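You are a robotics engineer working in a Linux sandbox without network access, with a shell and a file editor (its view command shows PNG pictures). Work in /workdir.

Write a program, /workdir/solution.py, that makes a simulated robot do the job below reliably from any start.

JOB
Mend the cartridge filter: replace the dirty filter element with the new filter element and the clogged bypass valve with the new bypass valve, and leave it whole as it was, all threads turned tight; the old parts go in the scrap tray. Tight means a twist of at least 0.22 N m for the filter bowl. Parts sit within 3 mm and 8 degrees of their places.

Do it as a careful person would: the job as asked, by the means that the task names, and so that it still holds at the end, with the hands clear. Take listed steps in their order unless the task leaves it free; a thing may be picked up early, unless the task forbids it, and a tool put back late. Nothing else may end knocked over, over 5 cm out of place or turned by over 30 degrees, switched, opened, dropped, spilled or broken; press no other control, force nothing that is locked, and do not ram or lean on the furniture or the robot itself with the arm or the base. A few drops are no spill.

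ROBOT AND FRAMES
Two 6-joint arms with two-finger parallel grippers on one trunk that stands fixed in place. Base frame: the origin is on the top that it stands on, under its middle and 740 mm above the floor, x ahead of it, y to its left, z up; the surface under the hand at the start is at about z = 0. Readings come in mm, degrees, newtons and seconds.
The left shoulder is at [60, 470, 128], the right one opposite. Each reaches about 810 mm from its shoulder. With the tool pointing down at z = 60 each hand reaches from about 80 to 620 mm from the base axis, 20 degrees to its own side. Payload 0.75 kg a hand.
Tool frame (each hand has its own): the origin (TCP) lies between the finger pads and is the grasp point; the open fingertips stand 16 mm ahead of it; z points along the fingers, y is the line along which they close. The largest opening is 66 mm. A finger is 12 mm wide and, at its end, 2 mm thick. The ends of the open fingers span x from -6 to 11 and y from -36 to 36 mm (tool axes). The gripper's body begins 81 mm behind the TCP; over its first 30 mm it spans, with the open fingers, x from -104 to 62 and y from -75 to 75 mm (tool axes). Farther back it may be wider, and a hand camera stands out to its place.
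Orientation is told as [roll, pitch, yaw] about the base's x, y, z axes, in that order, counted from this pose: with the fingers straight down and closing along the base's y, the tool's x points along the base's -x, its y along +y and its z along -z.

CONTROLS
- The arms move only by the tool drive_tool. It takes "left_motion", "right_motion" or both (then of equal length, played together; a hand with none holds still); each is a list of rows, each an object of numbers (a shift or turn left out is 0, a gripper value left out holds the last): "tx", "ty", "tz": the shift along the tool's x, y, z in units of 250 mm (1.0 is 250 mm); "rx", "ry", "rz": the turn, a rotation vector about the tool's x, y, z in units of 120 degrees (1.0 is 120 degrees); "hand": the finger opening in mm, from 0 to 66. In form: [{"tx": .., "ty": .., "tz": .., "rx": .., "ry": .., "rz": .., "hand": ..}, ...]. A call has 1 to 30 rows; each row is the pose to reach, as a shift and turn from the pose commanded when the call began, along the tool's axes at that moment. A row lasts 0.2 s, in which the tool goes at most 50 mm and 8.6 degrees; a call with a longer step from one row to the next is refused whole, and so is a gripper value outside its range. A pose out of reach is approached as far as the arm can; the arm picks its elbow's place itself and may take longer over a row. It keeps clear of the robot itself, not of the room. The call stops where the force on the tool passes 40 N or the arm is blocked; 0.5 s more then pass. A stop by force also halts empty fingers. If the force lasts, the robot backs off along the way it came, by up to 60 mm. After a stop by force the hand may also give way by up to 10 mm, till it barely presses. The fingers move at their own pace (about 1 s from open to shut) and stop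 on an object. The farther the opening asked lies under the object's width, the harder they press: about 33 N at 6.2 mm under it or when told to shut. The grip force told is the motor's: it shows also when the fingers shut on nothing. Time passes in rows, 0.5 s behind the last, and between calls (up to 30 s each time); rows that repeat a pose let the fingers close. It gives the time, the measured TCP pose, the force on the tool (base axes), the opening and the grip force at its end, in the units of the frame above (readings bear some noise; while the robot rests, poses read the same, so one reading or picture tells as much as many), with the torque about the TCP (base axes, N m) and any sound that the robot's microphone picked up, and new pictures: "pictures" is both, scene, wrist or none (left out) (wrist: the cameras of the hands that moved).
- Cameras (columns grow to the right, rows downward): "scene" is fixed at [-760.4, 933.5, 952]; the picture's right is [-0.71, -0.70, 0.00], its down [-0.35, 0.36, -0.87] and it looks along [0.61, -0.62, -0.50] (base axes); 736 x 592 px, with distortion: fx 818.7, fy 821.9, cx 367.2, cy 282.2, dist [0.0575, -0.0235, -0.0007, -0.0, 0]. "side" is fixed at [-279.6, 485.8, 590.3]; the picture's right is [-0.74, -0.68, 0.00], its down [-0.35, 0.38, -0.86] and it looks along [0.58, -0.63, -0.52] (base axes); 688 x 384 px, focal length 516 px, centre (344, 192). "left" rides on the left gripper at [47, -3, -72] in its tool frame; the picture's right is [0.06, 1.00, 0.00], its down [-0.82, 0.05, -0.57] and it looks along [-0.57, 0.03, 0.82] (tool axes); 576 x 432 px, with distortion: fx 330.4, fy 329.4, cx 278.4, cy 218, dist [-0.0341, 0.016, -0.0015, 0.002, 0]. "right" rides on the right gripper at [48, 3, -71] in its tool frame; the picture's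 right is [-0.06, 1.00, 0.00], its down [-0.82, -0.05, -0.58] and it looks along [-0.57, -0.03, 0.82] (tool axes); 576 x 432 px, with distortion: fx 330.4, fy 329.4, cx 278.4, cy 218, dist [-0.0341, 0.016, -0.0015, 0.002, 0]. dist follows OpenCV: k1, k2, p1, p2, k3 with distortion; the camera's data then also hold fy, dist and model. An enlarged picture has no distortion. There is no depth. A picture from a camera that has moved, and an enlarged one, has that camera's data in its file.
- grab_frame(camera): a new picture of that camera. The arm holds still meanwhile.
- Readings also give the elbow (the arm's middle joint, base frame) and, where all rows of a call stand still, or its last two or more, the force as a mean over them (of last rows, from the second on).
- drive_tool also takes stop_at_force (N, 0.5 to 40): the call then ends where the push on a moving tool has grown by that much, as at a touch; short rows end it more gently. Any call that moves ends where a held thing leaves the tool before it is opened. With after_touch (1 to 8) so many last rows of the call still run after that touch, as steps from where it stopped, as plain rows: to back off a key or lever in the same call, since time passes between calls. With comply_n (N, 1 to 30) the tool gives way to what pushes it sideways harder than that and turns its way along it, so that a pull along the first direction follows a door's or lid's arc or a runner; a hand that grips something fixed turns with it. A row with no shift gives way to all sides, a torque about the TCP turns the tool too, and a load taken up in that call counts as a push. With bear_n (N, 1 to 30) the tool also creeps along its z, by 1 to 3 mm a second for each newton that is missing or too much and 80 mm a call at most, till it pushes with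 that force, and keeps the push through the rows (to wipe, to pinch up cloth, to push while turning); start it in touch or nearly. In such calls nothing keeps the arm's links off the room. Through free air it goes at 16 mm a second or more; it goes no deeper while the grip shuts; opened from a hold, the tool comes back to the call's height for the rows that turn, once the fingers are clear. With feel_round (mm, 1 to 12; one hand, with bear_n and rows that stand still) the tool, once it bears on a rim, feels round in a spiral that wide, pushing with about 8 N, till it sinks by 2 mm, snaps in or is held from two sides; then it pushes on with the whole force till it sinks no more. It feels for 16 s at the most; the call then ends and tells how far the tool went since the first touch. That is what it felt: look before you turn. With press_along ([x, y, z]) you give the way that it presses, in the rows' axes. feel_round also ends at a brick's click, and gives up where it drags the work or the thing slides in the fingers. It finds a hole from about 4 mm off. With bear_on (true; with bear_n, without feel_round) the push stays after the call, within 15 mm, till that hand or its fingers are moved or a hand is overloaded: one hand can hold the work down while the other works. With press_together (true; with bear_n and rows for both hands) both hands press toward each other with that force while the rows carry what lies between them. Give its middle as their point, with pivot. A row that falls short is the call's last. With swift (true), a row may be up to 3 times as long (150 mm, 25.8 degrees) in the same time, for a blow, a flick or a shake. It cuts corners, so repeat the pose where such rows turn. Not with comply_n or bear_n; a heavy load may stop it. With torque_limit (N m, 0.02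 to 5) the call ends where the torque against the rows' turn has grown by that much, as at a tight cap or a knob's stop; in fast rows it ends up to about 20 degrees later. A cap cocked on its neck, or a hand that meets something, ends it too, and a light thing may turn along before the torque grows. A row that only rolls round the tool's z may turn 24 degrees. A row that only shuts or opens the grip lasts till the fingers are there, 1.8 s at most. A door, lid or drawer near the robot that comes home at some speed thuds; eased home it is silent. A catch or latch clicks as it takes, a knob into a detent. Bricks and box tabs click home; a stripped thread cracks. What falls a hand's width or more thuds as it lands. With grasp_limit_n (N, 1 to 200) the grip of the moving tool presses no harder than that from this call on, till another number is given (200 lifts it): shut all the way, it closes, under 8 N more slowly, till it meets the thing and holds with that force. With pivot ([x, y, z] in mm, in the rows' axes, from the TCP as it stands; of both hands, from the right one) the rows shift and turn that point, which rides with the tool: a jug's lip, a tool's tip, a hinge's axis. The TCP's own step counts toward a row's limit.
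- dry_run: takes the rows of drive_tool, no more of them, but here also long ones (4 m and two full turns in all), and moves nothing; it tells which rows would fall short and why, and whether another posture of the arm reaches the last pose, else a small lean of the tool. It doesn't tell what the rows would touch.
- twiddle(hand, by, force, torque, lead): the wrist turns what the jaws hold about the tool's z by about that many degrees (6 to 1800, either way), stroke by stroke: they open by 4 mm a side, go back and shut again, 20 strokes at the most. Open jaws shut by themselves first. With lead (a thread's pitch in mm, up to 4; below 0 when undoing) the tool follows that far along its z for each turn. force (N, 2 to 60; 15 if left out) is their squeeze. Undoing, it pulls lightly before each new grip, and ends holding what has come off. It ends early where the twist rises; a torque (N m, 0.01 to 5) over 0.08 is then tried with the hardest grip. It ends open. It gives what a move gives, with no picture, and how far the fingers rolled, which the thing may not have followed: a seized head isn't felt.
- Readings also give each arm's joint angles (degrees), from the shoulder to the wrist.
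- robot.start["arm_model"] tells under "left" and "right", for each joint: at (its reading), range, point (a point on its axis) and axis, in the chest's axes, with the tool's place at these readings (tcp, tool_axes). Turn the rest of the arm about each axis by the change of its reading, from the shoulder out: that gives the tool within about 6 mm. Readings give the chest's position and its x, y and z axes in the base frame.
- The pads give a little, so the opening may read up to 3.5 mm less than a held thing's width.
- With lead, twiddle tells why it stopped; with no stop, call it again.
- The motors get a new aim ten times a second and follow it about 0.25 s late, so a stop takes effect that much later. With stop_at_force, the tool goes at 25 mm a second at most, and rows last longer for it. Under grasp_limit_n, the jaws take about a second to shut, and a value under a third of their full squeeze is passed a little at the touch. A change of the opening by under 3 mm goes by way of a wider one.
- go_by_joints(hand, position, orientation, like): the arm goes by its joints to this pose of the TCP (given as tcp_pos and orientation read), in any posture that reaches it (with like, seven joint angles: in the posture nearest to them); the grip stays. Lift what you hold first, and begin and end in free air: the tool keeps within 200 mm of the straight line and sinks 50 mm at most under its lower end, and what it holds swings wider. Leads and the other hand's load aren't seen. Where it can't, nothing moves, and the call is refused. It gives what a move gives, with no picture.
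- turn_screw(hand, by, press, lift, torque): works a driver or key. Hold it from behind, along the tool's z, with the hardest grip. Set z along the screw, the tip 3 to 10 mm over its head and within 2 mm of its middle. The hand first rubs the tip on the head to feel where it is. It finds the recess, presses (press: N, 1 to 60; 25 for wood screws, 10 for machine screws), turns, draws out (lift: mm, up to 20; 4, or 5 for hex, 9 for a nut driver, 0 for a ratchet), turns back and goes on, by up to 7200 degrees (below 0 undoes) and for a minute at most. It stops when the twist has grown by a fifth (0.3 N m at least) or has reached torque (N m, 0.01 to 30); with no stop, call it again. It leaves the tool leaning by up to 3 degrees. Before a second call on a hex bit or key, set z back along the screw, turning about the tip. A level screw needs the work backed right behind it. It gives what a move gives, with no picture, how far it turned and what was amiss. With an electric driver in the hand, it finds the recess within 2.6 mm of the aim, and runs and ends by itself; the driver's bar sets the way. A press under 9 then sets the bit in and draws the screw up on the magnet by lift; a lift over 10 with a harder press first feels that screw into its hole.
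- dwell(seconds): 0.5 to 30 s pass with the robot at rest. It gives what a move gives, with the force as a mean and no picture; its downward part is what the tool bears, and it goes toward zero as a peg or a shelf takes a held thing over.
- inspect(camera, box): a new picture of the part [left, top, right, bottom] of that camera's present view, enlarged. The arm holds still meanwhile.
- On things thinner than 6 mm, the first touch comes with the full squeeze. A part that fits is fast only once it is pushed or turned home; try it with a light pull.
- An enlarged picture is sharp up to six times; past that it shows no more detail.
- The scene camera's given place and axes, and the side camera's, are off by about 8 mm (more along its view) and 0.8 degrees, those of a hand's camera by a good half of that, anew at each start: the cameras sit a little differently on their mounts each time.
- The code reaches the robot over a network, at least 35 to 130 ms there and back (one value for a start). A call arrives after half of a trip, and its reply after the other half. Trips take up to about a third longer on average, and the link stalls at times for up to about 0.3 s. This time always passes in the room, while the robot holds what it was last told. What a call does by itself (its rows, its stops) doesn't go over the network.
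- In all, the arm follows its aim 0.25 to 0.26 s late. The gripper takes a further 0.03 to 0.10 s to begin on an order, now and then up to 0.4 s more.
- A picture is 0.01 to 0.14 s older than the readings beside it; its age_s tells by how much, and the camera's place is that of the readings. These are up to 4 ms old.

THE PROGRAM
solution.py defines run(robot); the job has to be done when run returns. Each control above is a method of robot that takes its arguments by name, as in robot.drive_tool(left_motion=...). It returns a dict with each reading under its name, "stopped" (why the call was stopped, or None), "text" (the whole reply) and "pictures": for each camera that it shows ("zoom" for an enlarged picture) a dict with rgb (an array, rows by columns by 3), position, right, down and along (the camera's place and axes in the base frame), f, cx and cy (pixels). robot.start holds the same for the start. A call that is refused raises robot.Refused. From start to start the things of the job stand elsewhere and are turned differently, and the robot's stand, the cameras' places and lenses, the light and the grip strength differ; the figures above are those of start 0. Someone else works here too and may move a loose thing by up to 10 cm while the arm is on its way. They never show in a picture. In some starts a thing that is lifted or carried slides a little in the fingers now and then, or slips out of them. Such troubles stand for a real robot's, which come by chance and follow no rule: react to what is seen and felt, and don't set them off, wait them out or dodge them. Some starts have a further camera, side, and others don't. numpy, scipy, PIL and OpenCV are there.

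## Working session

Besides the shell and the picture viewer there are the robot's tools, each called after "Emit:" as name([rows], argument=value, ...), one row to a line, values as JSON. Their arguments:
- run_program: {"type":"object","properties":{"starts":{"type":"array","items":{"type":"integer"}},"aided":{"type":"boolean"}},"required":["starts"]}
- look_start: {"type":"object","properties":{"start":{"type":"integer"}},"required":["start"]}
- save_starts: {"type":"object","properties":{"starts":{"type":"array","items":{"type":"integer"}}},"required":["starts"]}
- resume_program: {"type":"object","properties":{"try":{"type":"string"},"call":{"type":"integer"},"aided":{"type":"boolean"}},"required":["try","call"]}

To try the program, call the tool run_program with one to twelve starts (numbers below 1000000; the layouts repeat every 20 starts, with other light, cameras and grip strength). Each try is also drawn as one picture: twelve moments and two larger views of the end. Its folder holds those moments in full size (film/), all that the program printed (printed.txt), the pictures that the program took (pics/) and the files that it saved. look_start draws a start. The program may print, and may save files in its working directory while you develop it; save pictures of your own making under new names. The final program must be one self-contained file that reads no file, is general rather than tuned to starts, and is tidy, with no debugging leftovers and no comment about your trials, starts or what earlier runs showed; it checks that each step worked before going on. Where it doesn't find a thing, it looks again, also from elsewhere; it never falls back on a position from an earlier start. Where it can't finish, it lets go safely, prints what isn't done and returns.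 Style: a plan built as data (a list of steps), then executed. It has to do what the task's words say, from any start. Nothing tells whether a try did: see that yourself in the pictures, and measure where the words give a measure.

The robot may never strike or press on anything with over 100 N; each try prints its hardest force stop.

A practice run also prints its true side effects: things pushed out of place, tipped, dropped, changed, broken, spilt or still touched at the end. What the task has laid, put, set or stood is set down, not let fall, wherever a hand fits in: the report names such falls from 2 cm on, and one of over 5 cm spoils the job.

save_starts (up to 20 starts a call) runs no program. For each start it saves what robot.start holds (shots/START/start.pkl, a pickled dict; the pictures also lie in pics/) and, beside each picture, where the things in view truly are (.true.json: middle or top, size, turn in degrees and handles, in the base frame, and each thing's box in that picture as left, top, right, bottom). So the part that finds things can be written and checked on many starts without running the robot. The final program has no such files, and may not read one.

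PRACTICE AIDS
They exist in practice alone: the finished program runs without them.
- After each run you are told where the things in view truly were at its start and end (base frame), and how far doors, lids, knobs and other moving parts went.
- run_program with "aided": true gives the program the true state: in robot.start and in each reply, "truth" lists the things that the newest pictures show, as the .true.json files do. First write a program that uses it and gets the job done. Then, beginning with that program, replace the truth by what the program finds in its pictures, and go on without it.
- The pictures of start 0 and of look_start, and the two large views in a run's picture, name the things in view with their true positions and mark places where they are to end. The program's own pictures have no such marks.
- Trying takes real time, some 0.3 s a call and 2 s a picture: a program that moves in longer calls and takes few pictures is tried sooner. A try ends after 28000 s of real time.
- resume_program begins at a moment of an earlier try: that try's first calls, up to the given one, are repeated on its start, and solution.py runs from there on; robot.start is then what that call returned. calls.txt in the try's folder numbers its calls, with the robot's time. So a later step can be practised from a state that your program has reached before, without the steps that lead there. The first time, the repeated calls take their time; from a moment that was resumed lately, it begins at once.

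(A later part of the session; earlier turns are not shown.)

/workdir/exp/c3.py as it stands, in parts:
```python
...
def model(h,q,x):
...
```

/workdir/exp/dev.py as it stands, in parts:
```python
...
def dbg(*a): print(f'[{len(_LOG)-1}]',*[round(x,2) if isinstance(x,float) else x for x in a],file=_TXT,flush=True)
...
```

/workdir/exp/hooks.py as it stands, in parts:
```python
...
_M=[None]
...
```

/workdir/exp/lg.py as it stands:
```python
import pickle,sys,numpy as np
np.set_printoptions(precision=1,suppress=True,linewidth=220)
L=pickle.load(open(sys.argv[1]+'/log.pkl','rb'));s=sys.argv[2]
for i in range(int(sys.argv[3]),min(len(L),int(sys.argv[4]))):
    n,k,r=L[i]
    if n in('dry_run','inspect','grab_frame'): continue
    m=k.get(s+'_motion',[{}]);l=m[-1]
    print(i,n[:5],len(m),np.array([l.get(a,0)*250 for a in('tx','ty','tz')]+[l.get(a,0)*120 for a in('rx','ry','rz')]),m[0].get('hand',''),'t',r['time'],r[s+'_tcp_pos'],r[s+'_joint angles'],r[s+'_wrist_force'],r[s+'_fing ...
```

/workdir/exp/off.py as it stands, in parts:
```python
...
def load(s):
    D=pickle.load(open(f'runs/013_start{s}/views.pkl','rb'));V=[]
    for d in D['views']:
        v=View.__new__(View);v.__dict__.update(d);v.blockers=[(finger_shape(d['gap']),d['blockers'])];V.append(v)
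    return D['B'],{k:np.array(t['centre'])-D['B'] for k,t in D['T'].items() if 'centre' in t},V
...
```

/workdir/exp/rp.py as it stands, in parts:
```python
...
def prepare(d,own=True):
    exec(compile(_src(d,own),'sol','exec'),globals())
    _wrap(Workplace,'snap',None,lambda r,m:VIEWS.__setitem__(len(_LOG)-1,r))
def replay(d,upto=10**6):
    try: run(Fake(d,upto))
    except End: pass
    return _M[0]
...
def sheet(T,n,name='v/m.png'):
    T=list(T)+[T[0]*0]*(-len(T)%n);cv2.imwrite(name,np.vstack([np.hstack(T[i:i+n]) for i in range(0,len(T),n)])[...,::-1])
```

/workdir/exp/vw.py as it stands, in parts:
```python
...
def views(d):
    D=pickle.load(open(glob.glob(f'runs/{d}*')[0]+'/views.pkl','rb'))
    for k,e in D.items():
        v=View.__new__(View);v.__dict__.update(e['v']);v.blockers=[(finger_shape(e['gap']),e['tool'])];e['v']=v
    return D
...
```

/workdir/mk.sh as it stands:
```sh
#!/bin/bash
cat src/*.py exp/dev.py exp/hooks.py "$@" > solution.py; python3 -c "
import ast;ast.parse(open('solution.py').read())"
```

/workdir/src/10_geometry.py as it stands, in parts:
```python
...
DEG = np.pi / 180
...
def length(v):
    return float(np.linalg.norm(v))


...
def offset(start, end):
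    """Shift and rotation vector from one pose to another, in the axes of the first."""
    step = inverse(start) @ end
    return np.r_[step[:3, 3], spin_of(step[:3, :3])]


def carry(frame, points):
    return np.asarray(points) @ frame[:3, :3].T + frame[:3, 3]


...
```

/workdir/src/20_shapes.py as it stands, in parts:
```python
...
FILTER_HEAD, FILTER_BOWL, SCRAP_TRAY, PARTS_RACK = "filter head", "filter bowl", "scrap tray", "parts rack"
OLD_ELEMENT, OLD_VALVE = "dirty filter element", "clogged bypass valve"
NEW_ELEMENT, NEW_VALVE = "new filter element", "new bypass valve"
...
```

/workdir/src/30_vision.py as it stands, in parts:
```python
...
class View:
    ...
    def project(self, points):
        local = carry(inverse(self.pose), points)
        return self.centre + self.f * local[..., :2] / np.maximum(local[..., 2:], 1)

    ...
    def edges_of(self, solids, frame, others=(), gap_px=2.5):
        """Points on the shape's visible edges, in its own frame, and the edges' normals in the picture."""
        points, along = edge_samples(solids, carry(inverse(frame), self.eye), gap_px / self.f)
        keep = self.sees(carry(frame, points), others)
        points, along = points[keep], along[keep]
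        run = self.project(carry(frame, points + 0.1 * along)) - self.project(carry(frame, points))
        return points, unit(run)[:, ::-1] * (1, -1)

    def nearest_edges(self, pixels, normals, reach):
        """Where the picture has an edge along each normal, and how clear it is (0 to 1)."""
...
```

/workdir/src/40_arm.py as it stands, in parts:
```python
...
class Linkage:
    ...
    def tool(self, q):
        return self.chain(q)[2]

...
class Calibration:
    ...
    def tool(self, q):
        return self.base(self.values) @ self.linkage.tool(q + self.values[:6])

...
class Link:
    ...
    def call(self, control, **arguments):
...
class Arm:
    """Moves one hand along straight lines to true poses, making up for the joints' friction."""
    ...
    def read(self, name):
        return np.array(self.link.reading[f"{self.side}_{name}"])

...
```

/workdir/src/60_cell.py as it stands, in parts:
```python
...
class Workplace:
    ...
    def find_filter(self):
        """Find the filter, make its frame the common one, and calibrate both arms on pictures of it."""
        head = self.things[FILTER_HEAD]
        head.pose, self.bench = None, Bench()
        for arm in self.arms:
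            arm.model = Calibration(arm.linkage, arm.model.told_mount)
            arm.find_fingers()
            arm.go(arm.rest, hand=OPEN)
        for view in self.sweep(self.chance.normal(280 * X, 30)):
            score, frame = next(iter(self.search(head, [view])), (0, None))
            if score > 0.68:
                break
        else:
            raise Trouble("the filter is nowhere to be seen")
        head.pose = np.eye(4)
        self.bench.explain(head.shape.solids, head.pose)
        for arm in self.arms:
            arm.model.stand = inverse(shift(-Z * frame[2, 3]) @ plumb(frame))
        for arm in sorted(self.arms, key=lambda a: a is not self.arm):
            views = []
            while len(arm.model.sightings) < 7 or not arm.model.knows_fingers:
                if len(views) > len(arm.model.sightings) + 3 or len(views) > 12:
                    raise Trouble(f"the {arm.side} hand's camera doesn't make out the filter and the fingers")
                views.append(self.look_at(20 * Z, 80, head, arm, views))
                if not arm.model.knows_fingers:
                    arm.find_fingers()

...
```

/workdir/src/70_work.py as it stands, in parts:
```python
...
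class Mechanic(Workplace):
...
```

```bash
cd /workdir && python3 exp/lg.py runs/020_start108 left 294 299; python3 exp/lg.py runs/019_start44 left 233 237; cat exp/ks.py | head -50; ls exp
```

```text
294 drive 1 [-1.2 -0.7 -4.8 -0.  -0.6  0.1]  t 664.4 [72.1, 162.5, 104.8] [90.0, -3.0, 0.0, 118.0, -3.7, 67.4, 24.5] [0.3, -2.1, -0.1] 55.5
295 drive 1 [0. 0. 0. 0. 0. 0.] 0.0 t 665.7 [72.1, 163.1, 104.8] [90.1, -3.0, 0.0, 118.0, -3.9, 67.5, 24.7] [-0.9, 1.3, 0.1] 35.0
296 drive 7 [  0.6   1.6 -32.5  -0.   -0.5  -0.2]  t 667.7 [71.0, 164.9, 130.9] [90.3, -5.0, 0.0, 114.9, -3.8, 73.1, 24.7] [0.3, 0.5, -5.7] 35.0
297 drive 7 [  3.2   5.4 -78.1  -0.2   0.4  -0.6]  t 670.1 [69.1, 165.2, 209.4] [90.8, -7.9, 0.0, 102.8, -3.8, 88.7, 24.7] [0.3, 1.1, -0.8] 0.0
298 drive 7 [ 54.  -32.1 -17.7 -15.9  -9.1  16.6] 66.0 t 672.4 [16.1, 198.8, 224.6] [113.6, -12.5, 0.0, 107.0, -20.1, 93.4, 30.5] [-1.6, -4.5, 0.8] 66.0
233 drive 1 [-1.3 -1.2 -6.7 -0.3 -0.6  0.2]  t 550.9 [265.4, 37.0, 77.6] [64.7, 27.8, 0.0, 79.3, -0.4, 72.9, -6.9] [-1.3, 2.9, -2.2] 66.0
234 drive 1 [0. 0. 0. 0. 0. 0.] 0.0 t 552.6 [265.0, 36.8, 77.7] [64.8, 27.8, 0.0, 79.3, -0.2, 72.9, -6.9] [-0.6, 0.5, 0.3] 51.5
235 drive 10 [ -0.1  -0.9 -60.9  -0.   -0.3   0.1]  t 555.4 [265.3, 37.1, 129.9] [64.8, 25.7, 0.0, 72.6, -0.4, 82.1, -6.9] [-0.9, 2.4, -1.2] 0.0
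236 drive 8 [ 36.9 -15.1 -64.1  -1.5 -11.2 -27.3] 66.0 t 557.9 [239.6, 66.3, 189.2] [67.5, 9.8, 0.0, 85.5, -3.4, 75.2, 23.8] [2.8, -5.4, 1.3] 66.0
# kinematic stand-in: ideal robot and ideal vision on a saved state
import glob,pickle,sys,time
exec(compile(''.join(open(f).read() for f in sorted(glob.glob('src/*.py'))),'sol','exec'))
np.set_printoptions(precision=0,suppress=True,linewidth=200)
def ps(T): return f'{T[:3,3]} z{T[:3,2]*57.3} x{T[:3,0]*57.3}'
class Ideal:
    class Refused(Exception): pass
    def __init__(s,st): s.start=st
def build(n):
    D=pickle.load(open(f'st/{n}.pkl','rb'));m=Mechanic(Ideal(D['start']));m.arm.link.reading.update(D['reading'])
    for k,p in D['poses'].items(): m.things[k].pose=p
    m.bench.votes=D['votes'].astype(int);m.arm=m.arms[SIDES.index(D['side'])]
    for a,(v,s) in zip(m.arms,D['cal']): a.model.values,a.model.stand=v,s;a.aim=a.q
    return m
def idealise(m,verbose=True):
    G=globals();worst={}
    def drive(a,aims,hand=None,**o):
        R=a.link.reading
        if hand is not None: R[f'{a.side}_finger_gap']=max(hand,m.w) if hand==0 else hand
        for q in aims:
            q=q+a.sag(q)
            if not a.linkage.allows(q,True): worst['range '+sys._getframe(4).f_code.co_name]=(q/DEG).round()
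        a.aim=aims[-1]
        t=a.linkage.tool(getattr(a,'goal',None) if getattr(a,'goal',None) is not None else aims[-1]+a.sag(aims[-1]));a.goal=None
        R[f'{a.side}_tcp_pos']=t[:3,3];R[f'{a.side}_orientation']=Rotation.from_matrix(t[:3,:3]@POINTING_DOWN).as_euler('xyz',degrees=True)
    Arm.drive=drive
    if not hasattr(Arm,'_f'): Arm._f=Arm.follow;Mechanic._n=Mechanic.next_leg
    def follow(a,path,**o): a.goal=path[-1];return a._f(path,**o)
    Arm.follow=follow
    def snap(s):
        v=copy.copy(s.arm.view);s.arm.place_view(v,s.arm.q);return v
    Workplace.snap=snap;Workplace.settled=lambda s,t,v,f,g:f
    G['refine']=lambda t,v,f,o:(1,f);G['likeness']=lambda *a:1;G['fit_edges']=lambda v,s,f,*a:Fit(f,1)
    Mechanic.check_hold=lambda s:None
    def spot(s,t,f,w): s.look_at(carry(f,t.shape.middle)*(1,1,0),60)
    Mechanic.check_spot=spot
    def pinch(s,t,g): m.w=g[2]-1.5;s.arm.grip(0)
    Mechanic.pinch=pinch
    def nl(s,t,g):
        t0=time.time();r=s._n(t,g);f=r[3]@inverse(grip_pose(r[1]))
        sl=lambda T:round(angle_between(T[:3,2],-Z)/DEG) if T is not None else '-'
        if verbose or abs(r[1][0])>30 or (r[4] is ON_BENCH and t.shape is not BOWL): print('  ',t.name,r[0].side,r[1][0],'slant',sl(r[2]),sl(r[3]),'to',f[:3,3],'tilt',round(tilt_of(f)/DEG),f'{time.time()-t0:.0f}s')
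        return r
    Mechanic.next_leg=nl
    return worst
def play(m,steps,verbose=True):
    w=idealise(m,verbose)
    for words,act,*a in steps:
        try: act(m,*a)
        except Trouble as e:
a1.py
a2.py
a3.py
ba.py
base.py
bp.py
c1.py
c2.py
c3.py
c4.py
cases.py
col.py
common.py
dev.py
e1.py
e2.py
e20.py
e3.py
e4.py
e5.py
e6.py
e7.py
e8.py
f1.py
grab.py
hd.py
hooks.py
kin.py
ks.py
lg.py
lk.py
off.py
rp.py
s1.py
s2.py
sr.py
state.py
t1.py
t2.py
tq.py
views1.pkl
views2.pkl
vis0.py
vw.py
```

```bash
cd /workdir && cat > exp/drop.py <<'EOF'
# ---- dev only: forced drops to practise the recovery ----
_D={}
_drive=Arm.drive
def _dd(a,aims,hand=None,**o):
    m=_M[0]
    if not _D:
        rng=np.random.default_rng(int(abs(np.array(a.link.robot.start['pictures']['left']['rgb'],float).sum())))
        _D['legs']={int(k):rng.uniform(0.15,1.0) for k in rng.choice(6,2,replace=False)};_D['done']=set()
        dbg('DROPS',_D['legs'])
    ld=m.load
    if ld and a is m.arm and ld.resting is None and 'trip' in _D:
        leg=_D['trip'][0]
        if leg in _D['legs'] and leg not in _D['done']:
            s,g=_D['trip'][1:];share=_D['legs'][leg]
            P=[a.model.tool(q)[:3,3] for q in aims[:30]]
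            k=next((i for i,p in enumerate(P) if length((p-s)[:2])/(length((p-s)[:2])+length((p-g)[:2]))>min(share,.97)),None)
            if k is not None:
                _D['done'].add(leg)
                start=a.linkage.tool(a.aim)
                steps=[offset(start,a.linkage.tool(q))/np.repeat([250,120*DEG],3) for q in aims[:min(30,k+3)]]
                rows=[dict(zip(("tx","ty","tz","rx","ry","rz"),x.round(7).tolist())) for x in steps]
                rows[k]['hand']=66.0
                a.link.call('drive_tool',**{f'{a.side}_motion':rows});a.aim=aims[len(rows)-1]
                r=a.link.call('drive_tool',**{f'{a.side}_motion':[{'hand':0.0}]},pictures='scene')
                dbg('FORCED DROP',ld.thing.name,'at',P[k])
                return 'the held thing left the tool (forced)'
    return _drive(a,aims,hand,**o)
Arm.drive=_dd
_hover=Mechanic.hover
def _hv(m,frame,height):
    n=m.load.thing.name
    leg=[FILTER_BOWL,OLD_VALVE,OLD_ELEMENT,NEW_ELEMENT,NEW_VALVE].index(n)
    if leg==0 and length(frame[:2,3])<5: leg=5
    _D['trip']=(leg,m.arm.tool[:3,3],frame[:3,3])
    try: return _hover(m,frame,height)
    finally: _D.pop('trip')
Mechanic.hover=_hv
EOF
./mk.sh exp/drop.py
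```

```text
(no output)
```

Emit:
run_program(starts=[121,122,123,126,127,128,129,130], aided=true)

```text
start 121: the program ran to its end; ended at 972 s after 450 calls; force stops 0; side effects: none; picture: runs/022_start121/film.png
truly, at the start (base frame, mm): new filter element middle [373.0, 94.0, 31.0], turned -133.0 degrees; new bypass valve middle [162.0, 92.0, 15.0], turned 138.0 degrees; filter bowl middle [265.0, 138.0, 78.0], turned -90.0 degrees; scrap tray top [275.0, 282.0, 4.0], turned -90.0 degrees; tall wing nut middle [204.0, 415.0, 62.0], turned -90.0 degrees; cover screw middle [270.0, -560.0, 24.0], turned -90.0 degrees; knurled relief cap middle [390.0, -457.0, 19.0], turned -90.0 degrees; cover screw middle [270.0, -598.0, 24.0], turned -90.0 degrees; dowel pin middle [210.0, -560.0, 25.0], turned -90.0 degrees; pushrod middle [276.0, 410.0, 39.0], turned -90.0 degrees; tall wing nut middle [204.0, 525.0, 62.0], turned -90.0 degrees; pushrod middle [276.0, 450.0, 39.0], turned -90.0 degrees; pushrod middle [276.0, 490.0, 39.0], turned -90.0 degrees; dowel pin middle [210.0, -598.0, 25.0], turned -90.0 degrees; cover screw middle [270.0, -636.0, 24.0], turned -90.0 degrees; green cross screwdriver middle [385.0, -613.0, 15.0], turned -90.0 degrees
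truly, at the end (base frame, mm): new filter element middle [265.0, 138.0, 57.0], turned 114.0 degrees; new bypass valve middle [265.0, 138.0, 92.0], turned 53.0 degrees; filter bowl middle [265.0, 137.0, 78.0], turned 60.0 degrees; dirty filter element middle [237.0, 286.0, 35.0], turned -44.0 degrees; clogged bypass valve middle [324.0, 293.0, 19.0], turned -54.0 degrees; scrap tray top [275.0, 282.0, 4.0], turned -90.0 degrees; tall wing nut middle [204.0, 415.0, 62.0], turned -90.0 degrees; tall wing nut middle [204.0, 525.0, 62.0], turned -90.0 degrees; pushrod middle [276.0, 450.0, 39.0], turned -90.0 degrees; pushrod middle [276.0, 410.0, 39.0], turned -90.0 degrees; pushrod middle [276.0, 490.0, 39.0], turned -90.0 degrees; oil filler cap middle [204.0, 471.0, 30.0], turned -90.0 degrees; pushrod middle [276.0, 530.0, 39.0], turned -90.0 degrees; cover screw middle [270.0, -560.0, 24.0], turned -90.0 degrees; knurled relief cap middle [390.0, -457.0, 19.0], turned -90.0 degrees; dowel pin middle [210.0, -560.0, 25.0], turned -90.0 degrees

start 122: the program ran to its end; ended at 304 s after 117 calls; force stops 0; side effects: none; picture: runs/022_start122/film.png
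truly, at the start (base frame, mm): new filter element middle [404.0, -71.0, 31.0], turned 166.0 degrees; new bypass valve middle [162.0, -249.0, 15.0], turned -158.0 degrees; filter bowl middle [315.0, -62.0, 78.0], turned -90.0 degrees; scrap tray top [325.0, 82.0, 4.0], turned -90.0 degrees; scrap tray middle [325.0, 82.0, 15.0], turned -90.0 degrees; tall wing nut middle [254.0, 215.0, 62.0], turned -90.0 degrees; pushrod middle [326.0, 210.0, 39.0], turned -90.0 degrees; long-shafted drive gear middle [322.0, -371.0, 39.0], turned -90.0 degrees; pushrod middle [326.0, 250.0, 39.0], turned -90.0 degrees; bronze bush middle [258.0, -371.0, 15.0], turned -90.0 degrees; oil filler cap middle [254.0, 271.0, 30.0], turned -90.0 degrees; pushrod middle [326.0, 290.0, 39.0], turned -90.0 degrees; tall wing nut middle [254.0, 325.0, 62.0], turned -90.0 degrees; black idler gear middle [322.0, -443.0, 31.0], turned -90.0 degrees; bronze bush middle [258.0, -443.0, 15.0], turned -90.0 degrees; gear housing middle [440.0, -402.0, 9.0], turned -90.0 degrees
truly, at the end (base frame, mm): new filter element middle [404.0, -71.0, 31.0], turned 166.0 degrees; new bypass valve middle [162.0, -249.0, 15.0], turned -158.0 degrees; filter bowl middle [315.0, -62.0, 78.0], turned -90.0 degrees; scrap tray top [325.0, 82.0, 4.0], turned -90.0 degrees; tall wing nut middle [254.0, 325.0, 62.0], turned -90.0 degrees; black idler gear middle [322.0, -443.0, 31.0], turned -90.0 degrees; bronze bush middle [258.0, -443.0, 15.0], turned -90.0 degrees; long-shafted drive gear middle [322.0, -371.0, 39.0], turned -90.0 degrees; bronze bush middle [258.0, -371.0, 15.0], turned -90.0 degrees; pushrod middle [326.0, 330.0, 39.0], turned -90.0 degrees; blue breather middle [403.0, 494.0, 16.0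], turned -90.0 degrees; pushrod middle [326.0, 290.0, 39.0], turned -90.0 degrees; oil filler cap middle [254.0, 271.0, 30.0], turned -90.0 degrees; tall wing nut middle [254.0, 215.0, 62.0], turned -90.0 degrees; pushrod middle [326.0, 250.0, 39.0], turned -90.0 degrees; gear housing middle [440.0, -402.0, 9.0], turned -90.0 degrees
Stopped: the left hand's camera doesn't make out the filter and the fingers. Not done: find the filter; find the scrap tray and the new parts; have the new bypass valve stand upright; have the new filter element stand upright; unscrew the filter bowl; stand the filter bowl on the bench; put the clogged bypass valve in the scrap tray; put the dirty filter element in the scrap tray; fit the new filter element; fit the new bypass valve; put the filter bowl back; screw the filter bowl tight; see that the clogged bypass valve is still in the tray; see that the dirty filter element is still in the tray.

start 123: the program ran to its end; ended at 1143 s after 503 calls; force stops 0; side effects: none; picture: runs/022_start123/film.png
truly, at the start (base frame, mm): new filter element middle [235.0, -144.0, 31.0], turned -97.0 degrees; new bypass valve middle [343.0, -141.0, 15.0], turned 53.0 degrees; filter bowl middle [315.0, 88.0, 78.0], turned -90.0 degrees; scrap tray top [325.0, 233.0, 4.0], turned -90.0 degrees; long-shafted drive gear middle [322.0, -221.0, 39.0], turned -90.0 degrees; tall wing nut middle [254.0, 366.0, 62.0], turned -90.0 degrees; scrap tray middle [325.0, 233.0, 15.0], turned -90.0 degrees; bronze bush middle [258.0, -221.0, 15.0], turned -90.0 degrees; pushrod middle [326.0, 361.0, 39.0], turned -90.0 degrees; black idler gear middle [322.0, -293.0, 31.0], turned -90.0 degrees; bronze bush middle [258.0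, -293.0, 15.0], turned -90.0 degrees; gear housing middle [440.0, -252.0, 9.0], turned -90.0 degrees; pushrod middle [326.0, 401.0, 39.0], turned -90.0 degrees; oil filler cap middle [254.0, 421.0, 30.0], turned -90.0 degrees; pushrod middle [326.0, 441.0, 39.0], turned -90.0 degrees; tall wing nut middle [254.0, 476.0, 62.0], turned -90.0 degrees
truly, at the end (base frame, mm): new filter element middle [315.0, 88.0, 57.0], turned -129.0 degrees; new bypass valve middle [315.0, 88.0, 92.0], turned 162.0 degrees; filter bowl middle [315.0, 88.0, 78.0], turned -66.0 degrees; dirty filter element middle [288.0, 229.0, 35.0], turned -116.0 degrees; clogged bypass valve middle [373.0, 244.0, 19.0], turned -39.0 degrees; scrap tray top [325.0, 233.0, 4.0], turned -90.0 degrees; cover screw middle [320.0, -610.0, 24.0], turned -90.0 degrees; dowel pin middle [260.0, -610.0, 25.0], turned -90.0 degrees; black idler gear middle [322.0, -293.0, 31.0], turned -90.0 degrees; knurled relief cap middle [440.0, -507.0, 19.0], turned -90.0 degrees; bronze bush middle [258.0, -293.0, 15.0], turned -90.0 degrees; cover screw middle [320.0, -648.0, 24.0], turned -90.0 degrees; dowel pin middle [260.0, -648.0, 25.0], turned -90.0 degrees; clear rocker cover middle [450.0, 468.0, 43.0], turned -90.0 degrees; pump cover middle [440.0, -397.0, 6.0], turned -90.0 degrees; cover screw middle [320.0, -686.0, 24.0], turned -90.0 degrees

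start 126: the program ran to its end; ended at 1539 s after 539 calls; force stops 0; side effects: filter valve on the floor; picture: runs/022_start126/film.png
truly, at the start (base frame, mm): new filter element middle [405.0, -47.0, 31.0], turned -68.0 degrees; new bypass valve middle [182.0, -70.0, 15.0], turned -134.0 degrees; filter bowl middle [315.0, -62.0, 78.0], turned -90.0 degrees; scrap tray top [325.0, 83.0, 4.0], turned -90.0 degrees; tall wing nut middle [254.0, 216.0, 62.0], turned -90.0 degrees; scrap tray middle [325.0, 83.0, 15.0], turned -90.0 degrees; pushrod middle [326.0, 211.0, 39.0], turned -90.0 degrees; pushrod middle [326.0, 251.0, 39.0], turned -90.0 degrees; long-shafted drive gear middle [322.0, -371.0, 39.0], turned -90.0 degrees; oil filler cap middle [254.0, 271.0, 30.0], turned -90.0 degrees; pushrod middle [326.0, 291.0, 39.0], turned -90.0 degrees; bronze bush middle [258.0, -371.0, 15.0], turned -90.0 degrees; tall wing nut middle [254.0, 326.0, 62.0], turned -90.0 degrees; pushrod middle [326.0, 331.0, 39.0], turned -90.0 degrees; black idler gear middle [322.0, -443.0, 31.0], turned -90.0 degrees; cartridge filter leaflet middle [603.0, -42.0, 133.0], turned -85.0 degrees
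truly, at the end (base frame, mm): new filter element middle [315.0, -62.0, 57.0], turned -19.0 degrees; new bypass valve middle [-486.0, -59.0, -726.0], turned -77.0 degrees; filter bowl middle [142.0, -261.0, 52.0], turned 89.0 degrees; dirty filter element middle [366.0, 83.0, 35.0], turned -77.0 degrees; clogged bypass valve middle [277.0, 94.0, 19.0], turned -89.0 degrees; scrap tray top [325.0, 83.0, 4.0], turned -90.0 degrees; tall wing nut middle [254.0, 326.0, 62.0], turned -90.0 degrees; bronze bush middle [258.0, -443.0, 15.0], turned -90.0 degrees; black idler gear middle [322.0, -443.0, 31.0], turned -90.0 degrees; bronze bush middle [258.0, -371.0, 15.0], turned -90.0 degrees; long-shafted drive gear middle [322.0, -371.0, 39.0], turned -90.0 degrees; pushrod middle [326.0, 331.0, 39.0], turned -90.0 degrees; pushrod middle [326.0, 291.0, 39.0], turned -90.0 degrees; oil filler cap middle [254.0, 271.0, 30.0], turned -90.0 degrees; tall wing nut middle [254.0, 216.0, 62.0], turned -90.0 degrees; blue breather middle [403.0, 495.0, 16.0], turned -90.0 degrees
Stopped: the new bypass valve is nowhere to be seen. Not done: fit the new bypass valve; put the filter bowl back; screw the filter bowl tight; see that the clogged bypass valve is still in the tray; see that the dirty filter element is still in the tray.

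start 127: the program ran to its end; ended at 808 s after 280 calls; force stops 0; side effects: none; picture: runs/022_start127/film.png
truly, at the start (base frame, mm): new filter element middle [253.0, -192.0, 31.0], turned -157.0 degrees; new bypass valve middle [209.0, 13.0, 15.0], turned -53.0 degrees; filter bowl middle [315.0, 38.0, 78.0], turned -90.0 degrees; scrap tray top [325.0, 182.0, 4.0], turned -90.0 degrees; tall wing nut middle [254.0, 315.0, 62.0], turned -90.0 degrees; scrap tray middle [325.0, 182.0, 15.0], turned -90.0 degrees; pushrod middle [326.0, 310.0, 39.0], turned -90.0 degrees; pushrod middle [326.0, 350.0, 39.0], turned -90.0 degrees; long-shafted drive gear middle [322.0, -271.0, 39.0], turned -90.0 degrees; bronze bush middle [258.0, -271.0, 15.0], turned -90.0 degrees; oil filler cap middle [254.0, 371.0, 30.0], turned -90.0 degrees; pushrod middle [326.0, 390.0, 39.0], turned -90.0 degrees; tall wing nut middle [254.0, 425.0, 62.0], turned -90.0 degrees; cartridge filter leaflet middle [585.0, 63.0, 133.0], turned -87.0 degrees; black idler gear middle [322.0, -343.0, 31.0], turned -90.0 degrees; pushrod middle [326.0, 430.0, 39.0], turned -90.0 degrees
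truly, at the end (base frame, mm): new filter element middle [253.0, -192.0, 31.0], turned -157.0 degrees; new bypass valve middle [209.0, 13.0, 15.0], turned -53.0 degrees; filter bowl middle [133.0, 198.0, 52.0], turned 30.0 degrees; dirty filter element middle [315.0, 38.0, 57.0], turned -91.0 degrees; clogged bypass valve middle [360.0, 110.0, 14.0], turned -68.0 degrees; scrap tray top [325.0, 183.0, 4.0], turned -90.0 degrees; tall wing nut middle [254.0, 425.0, 62.0], turned -90.0 degrees; tall wing nut middle [254.0, 315.0, 62.0], turned -90.0 degrees; pushrod middle [326.0, 430.0, 39.0], turned -90.0 degrees; pushrod middle [326.0, 390.0, 39.0], turned -90.0 degrees; oil filler cap middle [254.0, 371.0, 30.0], turned -90.0 degrees; pushrod middle [326.0, 350.0, 39.0], turned -90.0 degrees; pushrod middle [326.0, 310.0, 39.0], turned -90.0 degrees; bronze bush middle [258.0, -343.0, 15.0], turned -90.0 degrees; black idler gear middle [322.0, -343.0, 31.0], turned -90.0 degrees; clear rocker cover middle [450.0, 417.0, 43.0], turned -90.0 degrees
Stopped: no hand can take the clogged bypass valve from where it is to where it has to go. Not done: put the clogged bypass valve in the scrap tray; put the dirty filter element in the scrap tray; fit the new filter element; fit the new bypass valve; put the filter bowl back; screw the filter bowl tight; see that the clogged bypass valve is still in the tray; see that the dirty filter element is still in the tray.

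start 128: the program ran to its end; ended at 3393 s after 997 calls; force stops 0; side effects: none; picture: runs/022_start128/film.png
truly, at the start (base frame, mm): new filter element middle [230.0, -79.0, 31.0], turned 77.0 degrees; new bypass valve middle [376.0, 4.0, 15.0], turned 118.0 degrees; filter bowl middle [265.0, 138.0, 78.0], turned -90.0 degrees; scrap tray top [275.0, 282.0, 4.0], turned -90.0 degrees; cover screw middle [270.0, -560.0, 24.0], turned -90.0 degrees; tall wing nut middle [204.0, 415.0, 62.0], turned -90.0 degrees; knurled relief cap middle [390.0, -457.0, 19.0], turned -90.0 degrees; cover screw middle [270.0, -598.0, 24.0], turned -90.0 degrees; dowel pin middle [210.0, -560.0, 25.0], turned -90.0 degrees; pushrod middle [276.0, 410.0, 39.0], turned -90.0 degrees; dowel pin middle [210.0, -598.0, 25.0], turned -90.0 degrees; cover screw middle [270.0, -636.0, 24.0], turned -90.0 degrees; pushrod middle [276.0, 450.0, 39.0], turned -90.0 degrees; green cross screwdriver middle [385.0, -613.0, 15.0], turned -90.0 degrees; scrap tray middle [275.0, 282.0, 15.0], turned -90.0 degrees; pump cover middle [390.0, -348.0, 6.0], turned -90.0 degrees
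truly, at the end (base frame, mm): new filter element middle [265.0, 138.0, 57.0], turned 102.0 degrees; new bypass valve middle [265.0, 138.0, 92.0], turned 169.0 degrees; filter bowl middle [-89.0, 136.0, 33.0], turned 82.0 degrees; dirty filter element middle [238.0, 278.0, 35.0], turned -53.0 degrees; clogged bypass valve middle [322.0, 292.0, 19.0], turned -43.0 degrees; scrap tray top [275.0, 282.0, 4.0], turned -90.0 degrees; tall wing nut middle [204.0, 415.0, 62.0], turned -90.0 degrees; tall wing nut middle [204.0, 525.0, 62.0], turned -90.0 degrees; pushrod middle [276.0, 410.0, 39.0], turned -90.0 degrees; pushrod middle [276.0, 450.0, 39.0], turned -90.0 degrees; pushrod middle [276.0, 490.0, 39.0], turned -90.0 degrees; oil filler cap middle [204.0, 471.0, 30.0], turned -90.0 degrees; cover screw middle [270.0, -560.0, 24.0], turned -90.0 degrees; pushrod middle [276.0, 530.0, 39.0], turned -90.0 degrees; dowel pin middle [210.0, -560.0, 25.0], turned -90.0 degrees; cover screw middle [270.0, -598.0, 24.0], turned -90.0 degrees
Stopped: the filter bowl is nowhere to be seen. Not done: put the filter bowl back; screw the filter bowl tight; see that the clogged bypass valve is still in the tray; see that the dirty filter element is still in the tray.

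start 129: the program ran to its end; ended at 2221 s after 667 calls; force stops 0; side effects: oil pump leaflet was pushed out of place; picture: runs/022_start129/film.png
truly, at the start (base frame, mm): new filter element middle [181.0, -136.0, 31.0], turned -108.0 degrees; new bypass valve middle [412.0, -87.0, 15.0], turned 3.0 degrees; filter bowl middle [315.0, 38.0, 78.0], turned -90.0 degrees; scrap tray top [325.0, 182.0, 4.0], turned -90.0 degrees; tall wing nut middle [254.0, 315.0, 62.0], turned -90.0 degrees; scrap tray middle [325.0, 182.0, 15.0], turned -90.0 degrees; long-shafted drive gear middle [322.0, -271.0, 39.0], turned -90.0 degrees; pushrod middle [326.0, 310.0, 39.0], turned -90.0 degrees; bronze bush middle [258.0, -271.0, 15.0], turned -90.0 degrees; pushrod middle [326.0, 350.0, 39.0], turned -90.0 degrees; black idler gear middle [322.0, -343.0, 31.0], turned -90.0 degrees; oil filler cap middle [254.0, 371.0, 30.0], turned -90.0 degrees; pushrod middle [326.0, 390.0, 39.0], turned -90.0 degrees; bronze bush middle [258.0, -343.0, 15.0], turned -90.0 degrees; tall wing nut middle [254.0, 425.0, 62.0], turned -90.0 degrees; gear housing middle [440.0, -302.0, 9.0], turned -90.0 degrees
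truly, at the end (base frame, mm): new filter element middle [181.0, -136.0, 31.0], turned -108.0 degrees; new bypass valve middle [412.0, -87.0, 15.0], turned 3.0 degrees; filter bowl middle [134.0, 133.0, 52.0], turned 57.0 degrees; dirty filter element middle [307.0, 96.0, 46.0], turned -99.0 degrees; clogged bypass valve middle [376.0, 193.0, 19.0], turned -94.0 degrees; scrap tray top [325.0, 182.0, 4.0], turned -90.0 degrees; tall wing nut middle [254.0, 425.0, 62.0], turned -90.0 degrees; tall wing nut middle [254.0, 315.0, 62.0], turned -90.0 degrees; pushrod middle [326.0, 430.0, 39.0], turned -90.0 degrees; oil filler cap middle [254.0, 371.0, 30.0], turned -90.0 degrees; pushrod middle [326.0, 390.0, 39.0], turned -90.0 degrees; pushrod middle [326.0, 350.0, 39.0], turned -90.0 degrees; black idler gear middle [322.0, -343.0, 31.0], turned -90.0 degrees; bronze bush middle [258.0, -343.0, 15.0], turned -90.0 degrees; pushrod middle [326.0, 310.0, 39.0], turned -90.0 degrees; long-shafted drive gear middle [322.0, -271.0, 39.0], turned -90.0 degrees
Stopped: the right hand fell short. Not done: put the dirty filter element in the scrap tray; fit the new filter element; fit the new bypass valve; put the filter bowl back; screw the filter bowl tight; see that the clogged bypass valve is still in the tray; see that the dirty filter element is still in the tray.

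start 130: the program ran to its end; ended at 1027 s after 482 calls; force stops 0; side effects: none; picture: runs/022_start130/film.png
truly, at the start (base frame, mm): new filter element middle [269.0, -216.0, 31.0], turned -11.0 degrees; new bypass valve middle [174.0, -108.0, 15.0], turned -49.0 degrees; filter bowl middle [315.0, -12.0, 78.0], turned -90.0 degrees; scrap tray top [325.0, 132.0, 4.0], turned -90.0 degrees; tall wing nut middle [254.0, 265.0, 62.0], turned -90.0 degrees; scrap tray middle [325.0, 132.0, 15.0], turned -90.0 degrees; long-shafted drive gear middle [322.0, -321.0, 39.0], turned -90.0 degrees; bronze bush middle [258.0, -321.0, 15.0], turned -90.0 degrees; pushrod middle [326.0, 260.0, 39.0], turned -90.0 degrees; pushrod middle [326.0, 300.0, 39.0], turned -90.0 degrees; black idler gear middle [322.0, -393.0, 31.0], turned -90.0 degrees; bronze bush middle [258.0, -393.0, 15.0], turned -90.0 degrees; oil filler cap middle [254.0, 321.0, 30.0], turned -90.0 degrees; gear housing middle [440.0, -352.0, 9.0], turned -90.0 degrees; pushrod middle [326.0, 340.0, 39.0], turned -90.0 degrees; tall wing nut middle [254.0, 375.0, 62.0], turned -90.0 degrees
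truly, at the end (base frame, mm): new filter element middle [315.0, -12.0, 57.0], turned -51.0 degrees; new bypass valve middle [316.0, -12.0, 92.0], turned -82.0 degrees; filter bowl middle [315.0, -13.0, 78.0], turned 122.0 degrees; dirty filter element middle [290.0, 132.0, 35.0], turned -69.0 degrees; clogged bypass valve middle [375.0, 141.0, 19.0], turned -74.0 degrees; scrap tray top [325.0, 132.0, 4.0], turned -90.0 degrees; tall wing nut middle [254.0, 375.0, 62.0], turned -90.0 degrees; pushrod middle [326.0, 380.0, 39.0], turned -90.0 degrees; pushrod middle [326.0, 340.0, 39.0], turned -90.0 degrees; bronze bush middle [258.0, -393.0, 15.0], turned -90.0 degrees; tall wing nut middle [254.0, 265.0, 62.0], turned -90.0 degrees; black idler gear middle [322.0, -393.0, 31.0], turned -90.0 degrees; oil filler cap middle [254.0, 321.0, 30.0], turned -90.0 degrees; pushrod middle [326.0, 300.0, 39.0], turned -90.0 degrees; long-shafted drive gear middle [322.0, -321.0, 39.0], turned -90.0 degrees; bronze bush middle [258.0, -321.0, 15.0], turned -90.0 degrees
```

```bash
cd /workdir && cut -c1-200 runs/022_start122/dbg.txt | head -30; for s in 121 123 126 127 128 129 130; do echo == $s; grep -a "FORCED\|TROUBLE" runs/022_start$s/dbg.txt | cut -c1-150 | grep -v "left the tool" | head -9; done; cat exp/vw.py exp/grab.py
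```

```text
[0] STEP find_filter () t 0.0 real 1
[1] DROPS {2: 0.5287697792127295, 4: 0.4740940335509206}
[6]   search filter head ['0.66 [257. -80.  63.] 6', '0.30 [ 494. -117.   68.] 3']
[8]   search filter head ['0.48 [259. -78.  70.] 2', '0.27 [ 501. -279.   64.] 2']
[10]   search filter head ['0.63 [264. -77.  64.] 3', '0.29 [ 490. -237.   64.] 1']
[12]   search filter head ['0.90 [276. -69.  58.] 7', '0.20 [388. 236.  63.] 6']
[14] TROUBLE there is no clear way for the left hand ['run', 'run', 'attempt', 'find_filter', 'look_at', 'travel']
[21]   search filter head ['0.46 [272. -83.  68.] 3', '0.27 [ 502. -102.   65.] 2']
[23]   search filter head ['0.29 [413. 255.  63.] 2', '0.13 [292. 185.  65.] 0']
[25]   search filter head ['0.70 [269. -83.  67.] 4', '0.37 [361. 229.  65.] 2']
[32] TROUBLE there is no clear way for the left hand ['run', 'run', 'attempt', 'find_filter', 'look_at', 'travel']
[39]   search filter head ['0.68 [256. -80.  65.] 6', '0.24 [ 496. -124.   65.] 1']
[50] TROUBLE the left hand's camera doesn't make out the filter and the fingers ['_run_code', '<module>', 'run', 'run', 'attempt', 'find_filter']
[57]   search filter head ['0.45 [270. -81.  69.] 1', '0.27 [ 524. -128.   65.] 3']
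[59]   search filter head ['0.68 [265. -77.  62.] 3', '0.33 [485. -61.  65.] 0']
[61]   search filter head ['0.90 [276. -70.  58.] 7', '0.26 [389. 236.  63.] 7']
[72] TROUBLE the left hand's camera doesn't make out the filter and the fingers ['_run_code', '<module>', 'run', 'run', 'attempt', 'find_filter']
[79]   search filter head ['0.46 [270. -81.  70.] 2', '0.31 [ 511. -107.   65.] 2']
[81]   search filter head ['0.44 [ 281. -147.   64.] 5', '0.19 [456. 260.  63.] 1']
[83]   search filter head ['0.60 [267. -96.  66.] 3', '0.35 [ 520. -298.   66.] 3']
[85]   search filter head ['0.70 [269. -84.  67.] 4', '0.33 [360. 225.  64.] 3']
[92] TROUBLE there is no clear way for the left hand ['run', 'run', 'attempt', 'find_filter', 'look_at', 'travel']
[99]   search filter head ['0.42 [271. -84.  67.] 2', '0.24 [ 499. -104.   66.] 3']
[101]   search filter head ['0.29 [ 273. -132.   65.] 1', '0.23 [422. 244.  64.] 3']
[103]   search filter head ['0.80 [270. -82.  69.] 8', '0.28 [362. 225.  63.] 3']
[114] TROUBLE the left hand's camera doesn't make out the filter and the fingers ['_run_code', '<module>', 'run', 'run', 'attempt', 'find_filter']
[114] STEP stand_clear () t 293.9 real 284
== 121
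[233] FORCED DROP new filter element at [ 20.4 -13.7 154.3]
[270] TROUBLE the new filter element has moved ['<module>', 'run', 'run', 'attempt', 'bring', 'pick']
[318] FORCED DROP new bypass valve at [  1.8  -4.2 150.8]
== 123
[137] FORCED DROP filter bowl at [-164.3   77.   161.6]
[263] FORCED DROP new filter element at [ -52.6 -168.6  120.7]
== 126
[259] FORCED DROP new bypass valve at [-44.5   4.8 148.4]
[313] TROUBLE the new bypass valve is nowhere to be seen ['<module>', 'run', 'run', 'attempt', 'bring', 'locate']
[371] TROUBLE the new bypass valve is nowhere to be seen ['<module>', 'run', 'run', 'attempt', 'bring', 'locate']
[425] TROUBLE the new bypass valve is nowhere to be seen ['<module>', 'run', 'run', 'attempt', 'bring', 'locate']
[480] TROUBLE the new bypass valve is nowhere to be seen ['<module>', 'run', 'run', 'attempt', 'bring', 'locate']
[538] TROUBLE the new bypass valve is nowhere to be seen ['<module>', 'run', 'run', 'attempt', 'bring', 'locate']
== 127
[166] FORCED DROP clogged bypass valve at [ 47.5  91.3 157.7]
[221] TROUBLE the clogged bypass valve is nowhere to be seen ['<module>', 'run', 'run', 'attempt', 'bring', 'locate']
[251] TROUBLE no hand can take the clogged bypass valve from where it is to where it has to go ['run', 'run', 'attempt', 'bring', 'next_leg']
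[260] TROUBLE no hand can take the clogged bypass valve from where it is to where it has to go ['run', 'run', 'attempt', 'bring', 'next_leg']
[269] TROUBLE no hand can take the clogged bypass valve from where it is to where it has to go ['run', 'run', 'attempt', 'bring', 'next_leg']
[278] TROUBLE no hand can take the clogged bypass valve from where it is to where it has to go ['run', 'run', 'attempt', 'bring', 'next_leg']
== 128
[262] FORCED DROP new bypass valve at [ 42.5 -58.  148.2]
[319] FORCED DROP filter bowl at [-71.2  -8.  233.9]
[410] TROUBLE the right hand fell short ['bring', 'locate', 'examine', 'look_at', 'travel', 'go']
[567] TROUBLE the filter bowl is nowhere to be seen ['<module>', 'run', 'run', 'attempt', 'bring', 'locate']
[722] TROUBLE the filter bowl is nowhere to be seen ['<module>', 'run', 'run', 'attempt', 'bring', 'locate']
[860] TROUBLE the filter bowl is nowhere to be seen ['<module>', 'run', 'run', 'attempt', 'bring', 'locate']
[996] TROUBLE the filter bowl is nowhere to be seen ['<module>', 'run', 'run', 'attempt', 'bring', 'locate']
== 129
[199] FORCED DROP dirty filter element at [-10.1 101.6 157.1]
[336] TROUBLE the dirty filter element is nowhere to be seen ['<module>', 'run', 'run', 'attempt', 'bring', 'locate']
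[453] TROUBLE the dirty filter element is nowhere to be seen ['<module>', 'run', 'run', 'attempt', 'bring', 'locate']
[573] TROUBLE the dirty filter element is nowhere to be seen ['<module>', 'run', 'run', 'attempt', 'bring', 'locate']
[664] TROUBLE the right hand fell short ['examine', 'examine', 'look_at', 'travel', 'go']
[666] TROUBLE the right hand fell short ['bring', 'locate', 'examine', 'look_at', 'travel', 'go']
== 130
[162] FORCED DROP clogged bypass valve at [ 26.   43.7 159. ]
[253] FORCED DROP new filter element at [ -26.9 -159.4  118.5]
exec(open('exp/rp.py').read())
for f in sorted(glob.glob('src/*.py')): exec(open(f).read())
np.set_printoptions(precision=2,suppress=True,linewidth=200)
def views(d):
    D=pickle.load(open(glob.glob(f'runs/{d}*')[0]+'/views.pkl','rb'))
    for k,e in D.items():
        v=View.__new__(View);v.__dict__.update(e['v']);v.blockers=[(finger_shape(e['gap']),e['tool'])];e['v']=v
    return D
def bodies(e,*wo): return [((HEAD if n==FILTER_HEAD and e['open'] else THINGS[n][0]).solids,p) for n,p in e['poses'].items() if p is not None and n not in wo]
def mkv(e):
    v=View.__new__(View);v.__dict__.update(e['v']);v.blockers=[(finger_shape(e['gap']),e['tool'])];return v
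# replay a run and pickle the views with the truth of that moment
exec(open('exp/rp.py').read())
d=sys.argv[1];prepare(d);OUT={}
def _keep(v,m):
    T={n:_true(m,n) for n in m.things}
    OUT[len(_LOG)-1]=dict(v={k:x for k,x in v.__dict__.items() if k not in('blockers','edge_maps','tones')},tool=v.blockers[0][1],gap=m.arm.gap,T=T,side=m.arm.side,
      poses={n:t.pose for n,t in m.things.items()},open=m.things[FILTER_HEAD].shape is HEAD,load=m.load and (m.load.thing.name,m.load.hold,m.load.grip))
_wrap(Workplace,'snap',None,_keep)
_TXT=open('/dev/null','w')
replay(d,int(sys.argv[2]) if len(sys.argv)>2 else 10**6);pickle.dump(OUT,open(d+'/views.pkl','wb'))
```

```bash
cd /workdir && export OMP_NUM_THREADS=1 && cat > exp/x1.py <<'EOF'
exec(open('exp/rp.py').read())
d='runs/022_start122';prepare(d)
T=[]
_fe=fit_edges
def fit_edges(views,solids,*a,**k):
    r=_fe(views,solids,*a,**k)
    who=sys._getframe(1).f_code.co_name
    if who in('find_fingers','snap'):
        print(len(_LOG)-1,who,_M[0].arm.side,round(r.matched,2),r.count)
        v=views[0];im=(255*(v.rgb/255.)**.7).astype(np.uint8).copy()
        pts,nm=v.edges_of(solids,r.pose)
        if len(pts):
          px=v.project(carry(r.pose,pts));q,cl=v.nearest_edges(px,nm,2)
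          for p,e,c in zip(px,q,cl): cv2.circle(im,tuple(p.round().astype(int).tolist()),1,(0,255,255) if ((p-e)**2).sum()<1 and c>.05 else (255,0,0),-1)
        cv2.putText(im,str(len(_LOG)-1),(5,20),0,.7,(255,255,0),2);T.append((len(_LOG)-1,im))
    return r
replay(d,52)
sheet([im for i,im in T if i in(1,3) or 40<i<51][:6],3)
EOF
python3 exp/x1.py 2>&1 | cut -c1-150
```

```text
[0] STEP find_filter () t 0.0 real 0
1 find_fingers left 1.0 239
[1] DROPS {2: 0.5287697792127295, 4: 0.4740940335509206}
3 find_fingers left 1.0 224
[6]   search filter head ['0.66 [257. -80.  63.] 6', '0.30 [ 494. -117.   68.] 3']
[8]   search filter head ['0.48 [259. -78.  70.] 2', '0.27 [ 501. -279.   64.] 2']
[10]   search filter head ['0.63 [264. -77.  64.] 3', '0.29 [ 490. -237.   64.] 1']
[12]   search filter head ['0.90 [276. -69.  58.] 7', '0.20 [388. 236.  63.] 6']
14 snap left 0.95 428
[14] TROUBLE there is no clear way for the left hand ['run', 'run', 'attempt', 'find_filter', 'look_at', 'travel']
15 find_fingers left 1.0 238
18 find_fingers left 1.0 223
[21]   search filter head ['0.46 [272. -83.  68.] 3', '0.27 [ 502. -102.   65.] 2']
[23]   search filter head ['0.29 [413. 255.  63.] 2', '0.13 [292. 185.  65.] 0']
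[25]   search filter head ['0.70 [269. -83.  67.] 4', '0.37 [361. 229.  65.] 2']
27 snap left 0.49 465
29 snap left 0.41 425
32 snap left 0.95 422
[32] TROUBLE there is no clear way for the left hand ['run', 'run', 'attempt', 'find_filter', 'look_at', 'travel']
33 find_fingers left 0.99 238
36 find_fingers left 0.99 222
[39]   search filter head ['0.68 [256. -80.  65.] 6', '0.24 [ 496. -124.   65.] 1']
41 snap left 0.51 445
43 snap left 0.41 383
46 snap left 0.47 452
48 snap left 0.42 461
50 snap left 0.4 362
[50] TROUBLE the left hand's camera doesn't make out the filter and the fingers ['<module>', 'replay', 'run', 'run', 'attempt', 'find_filter']
51 find_fingers left 1.0 239
```

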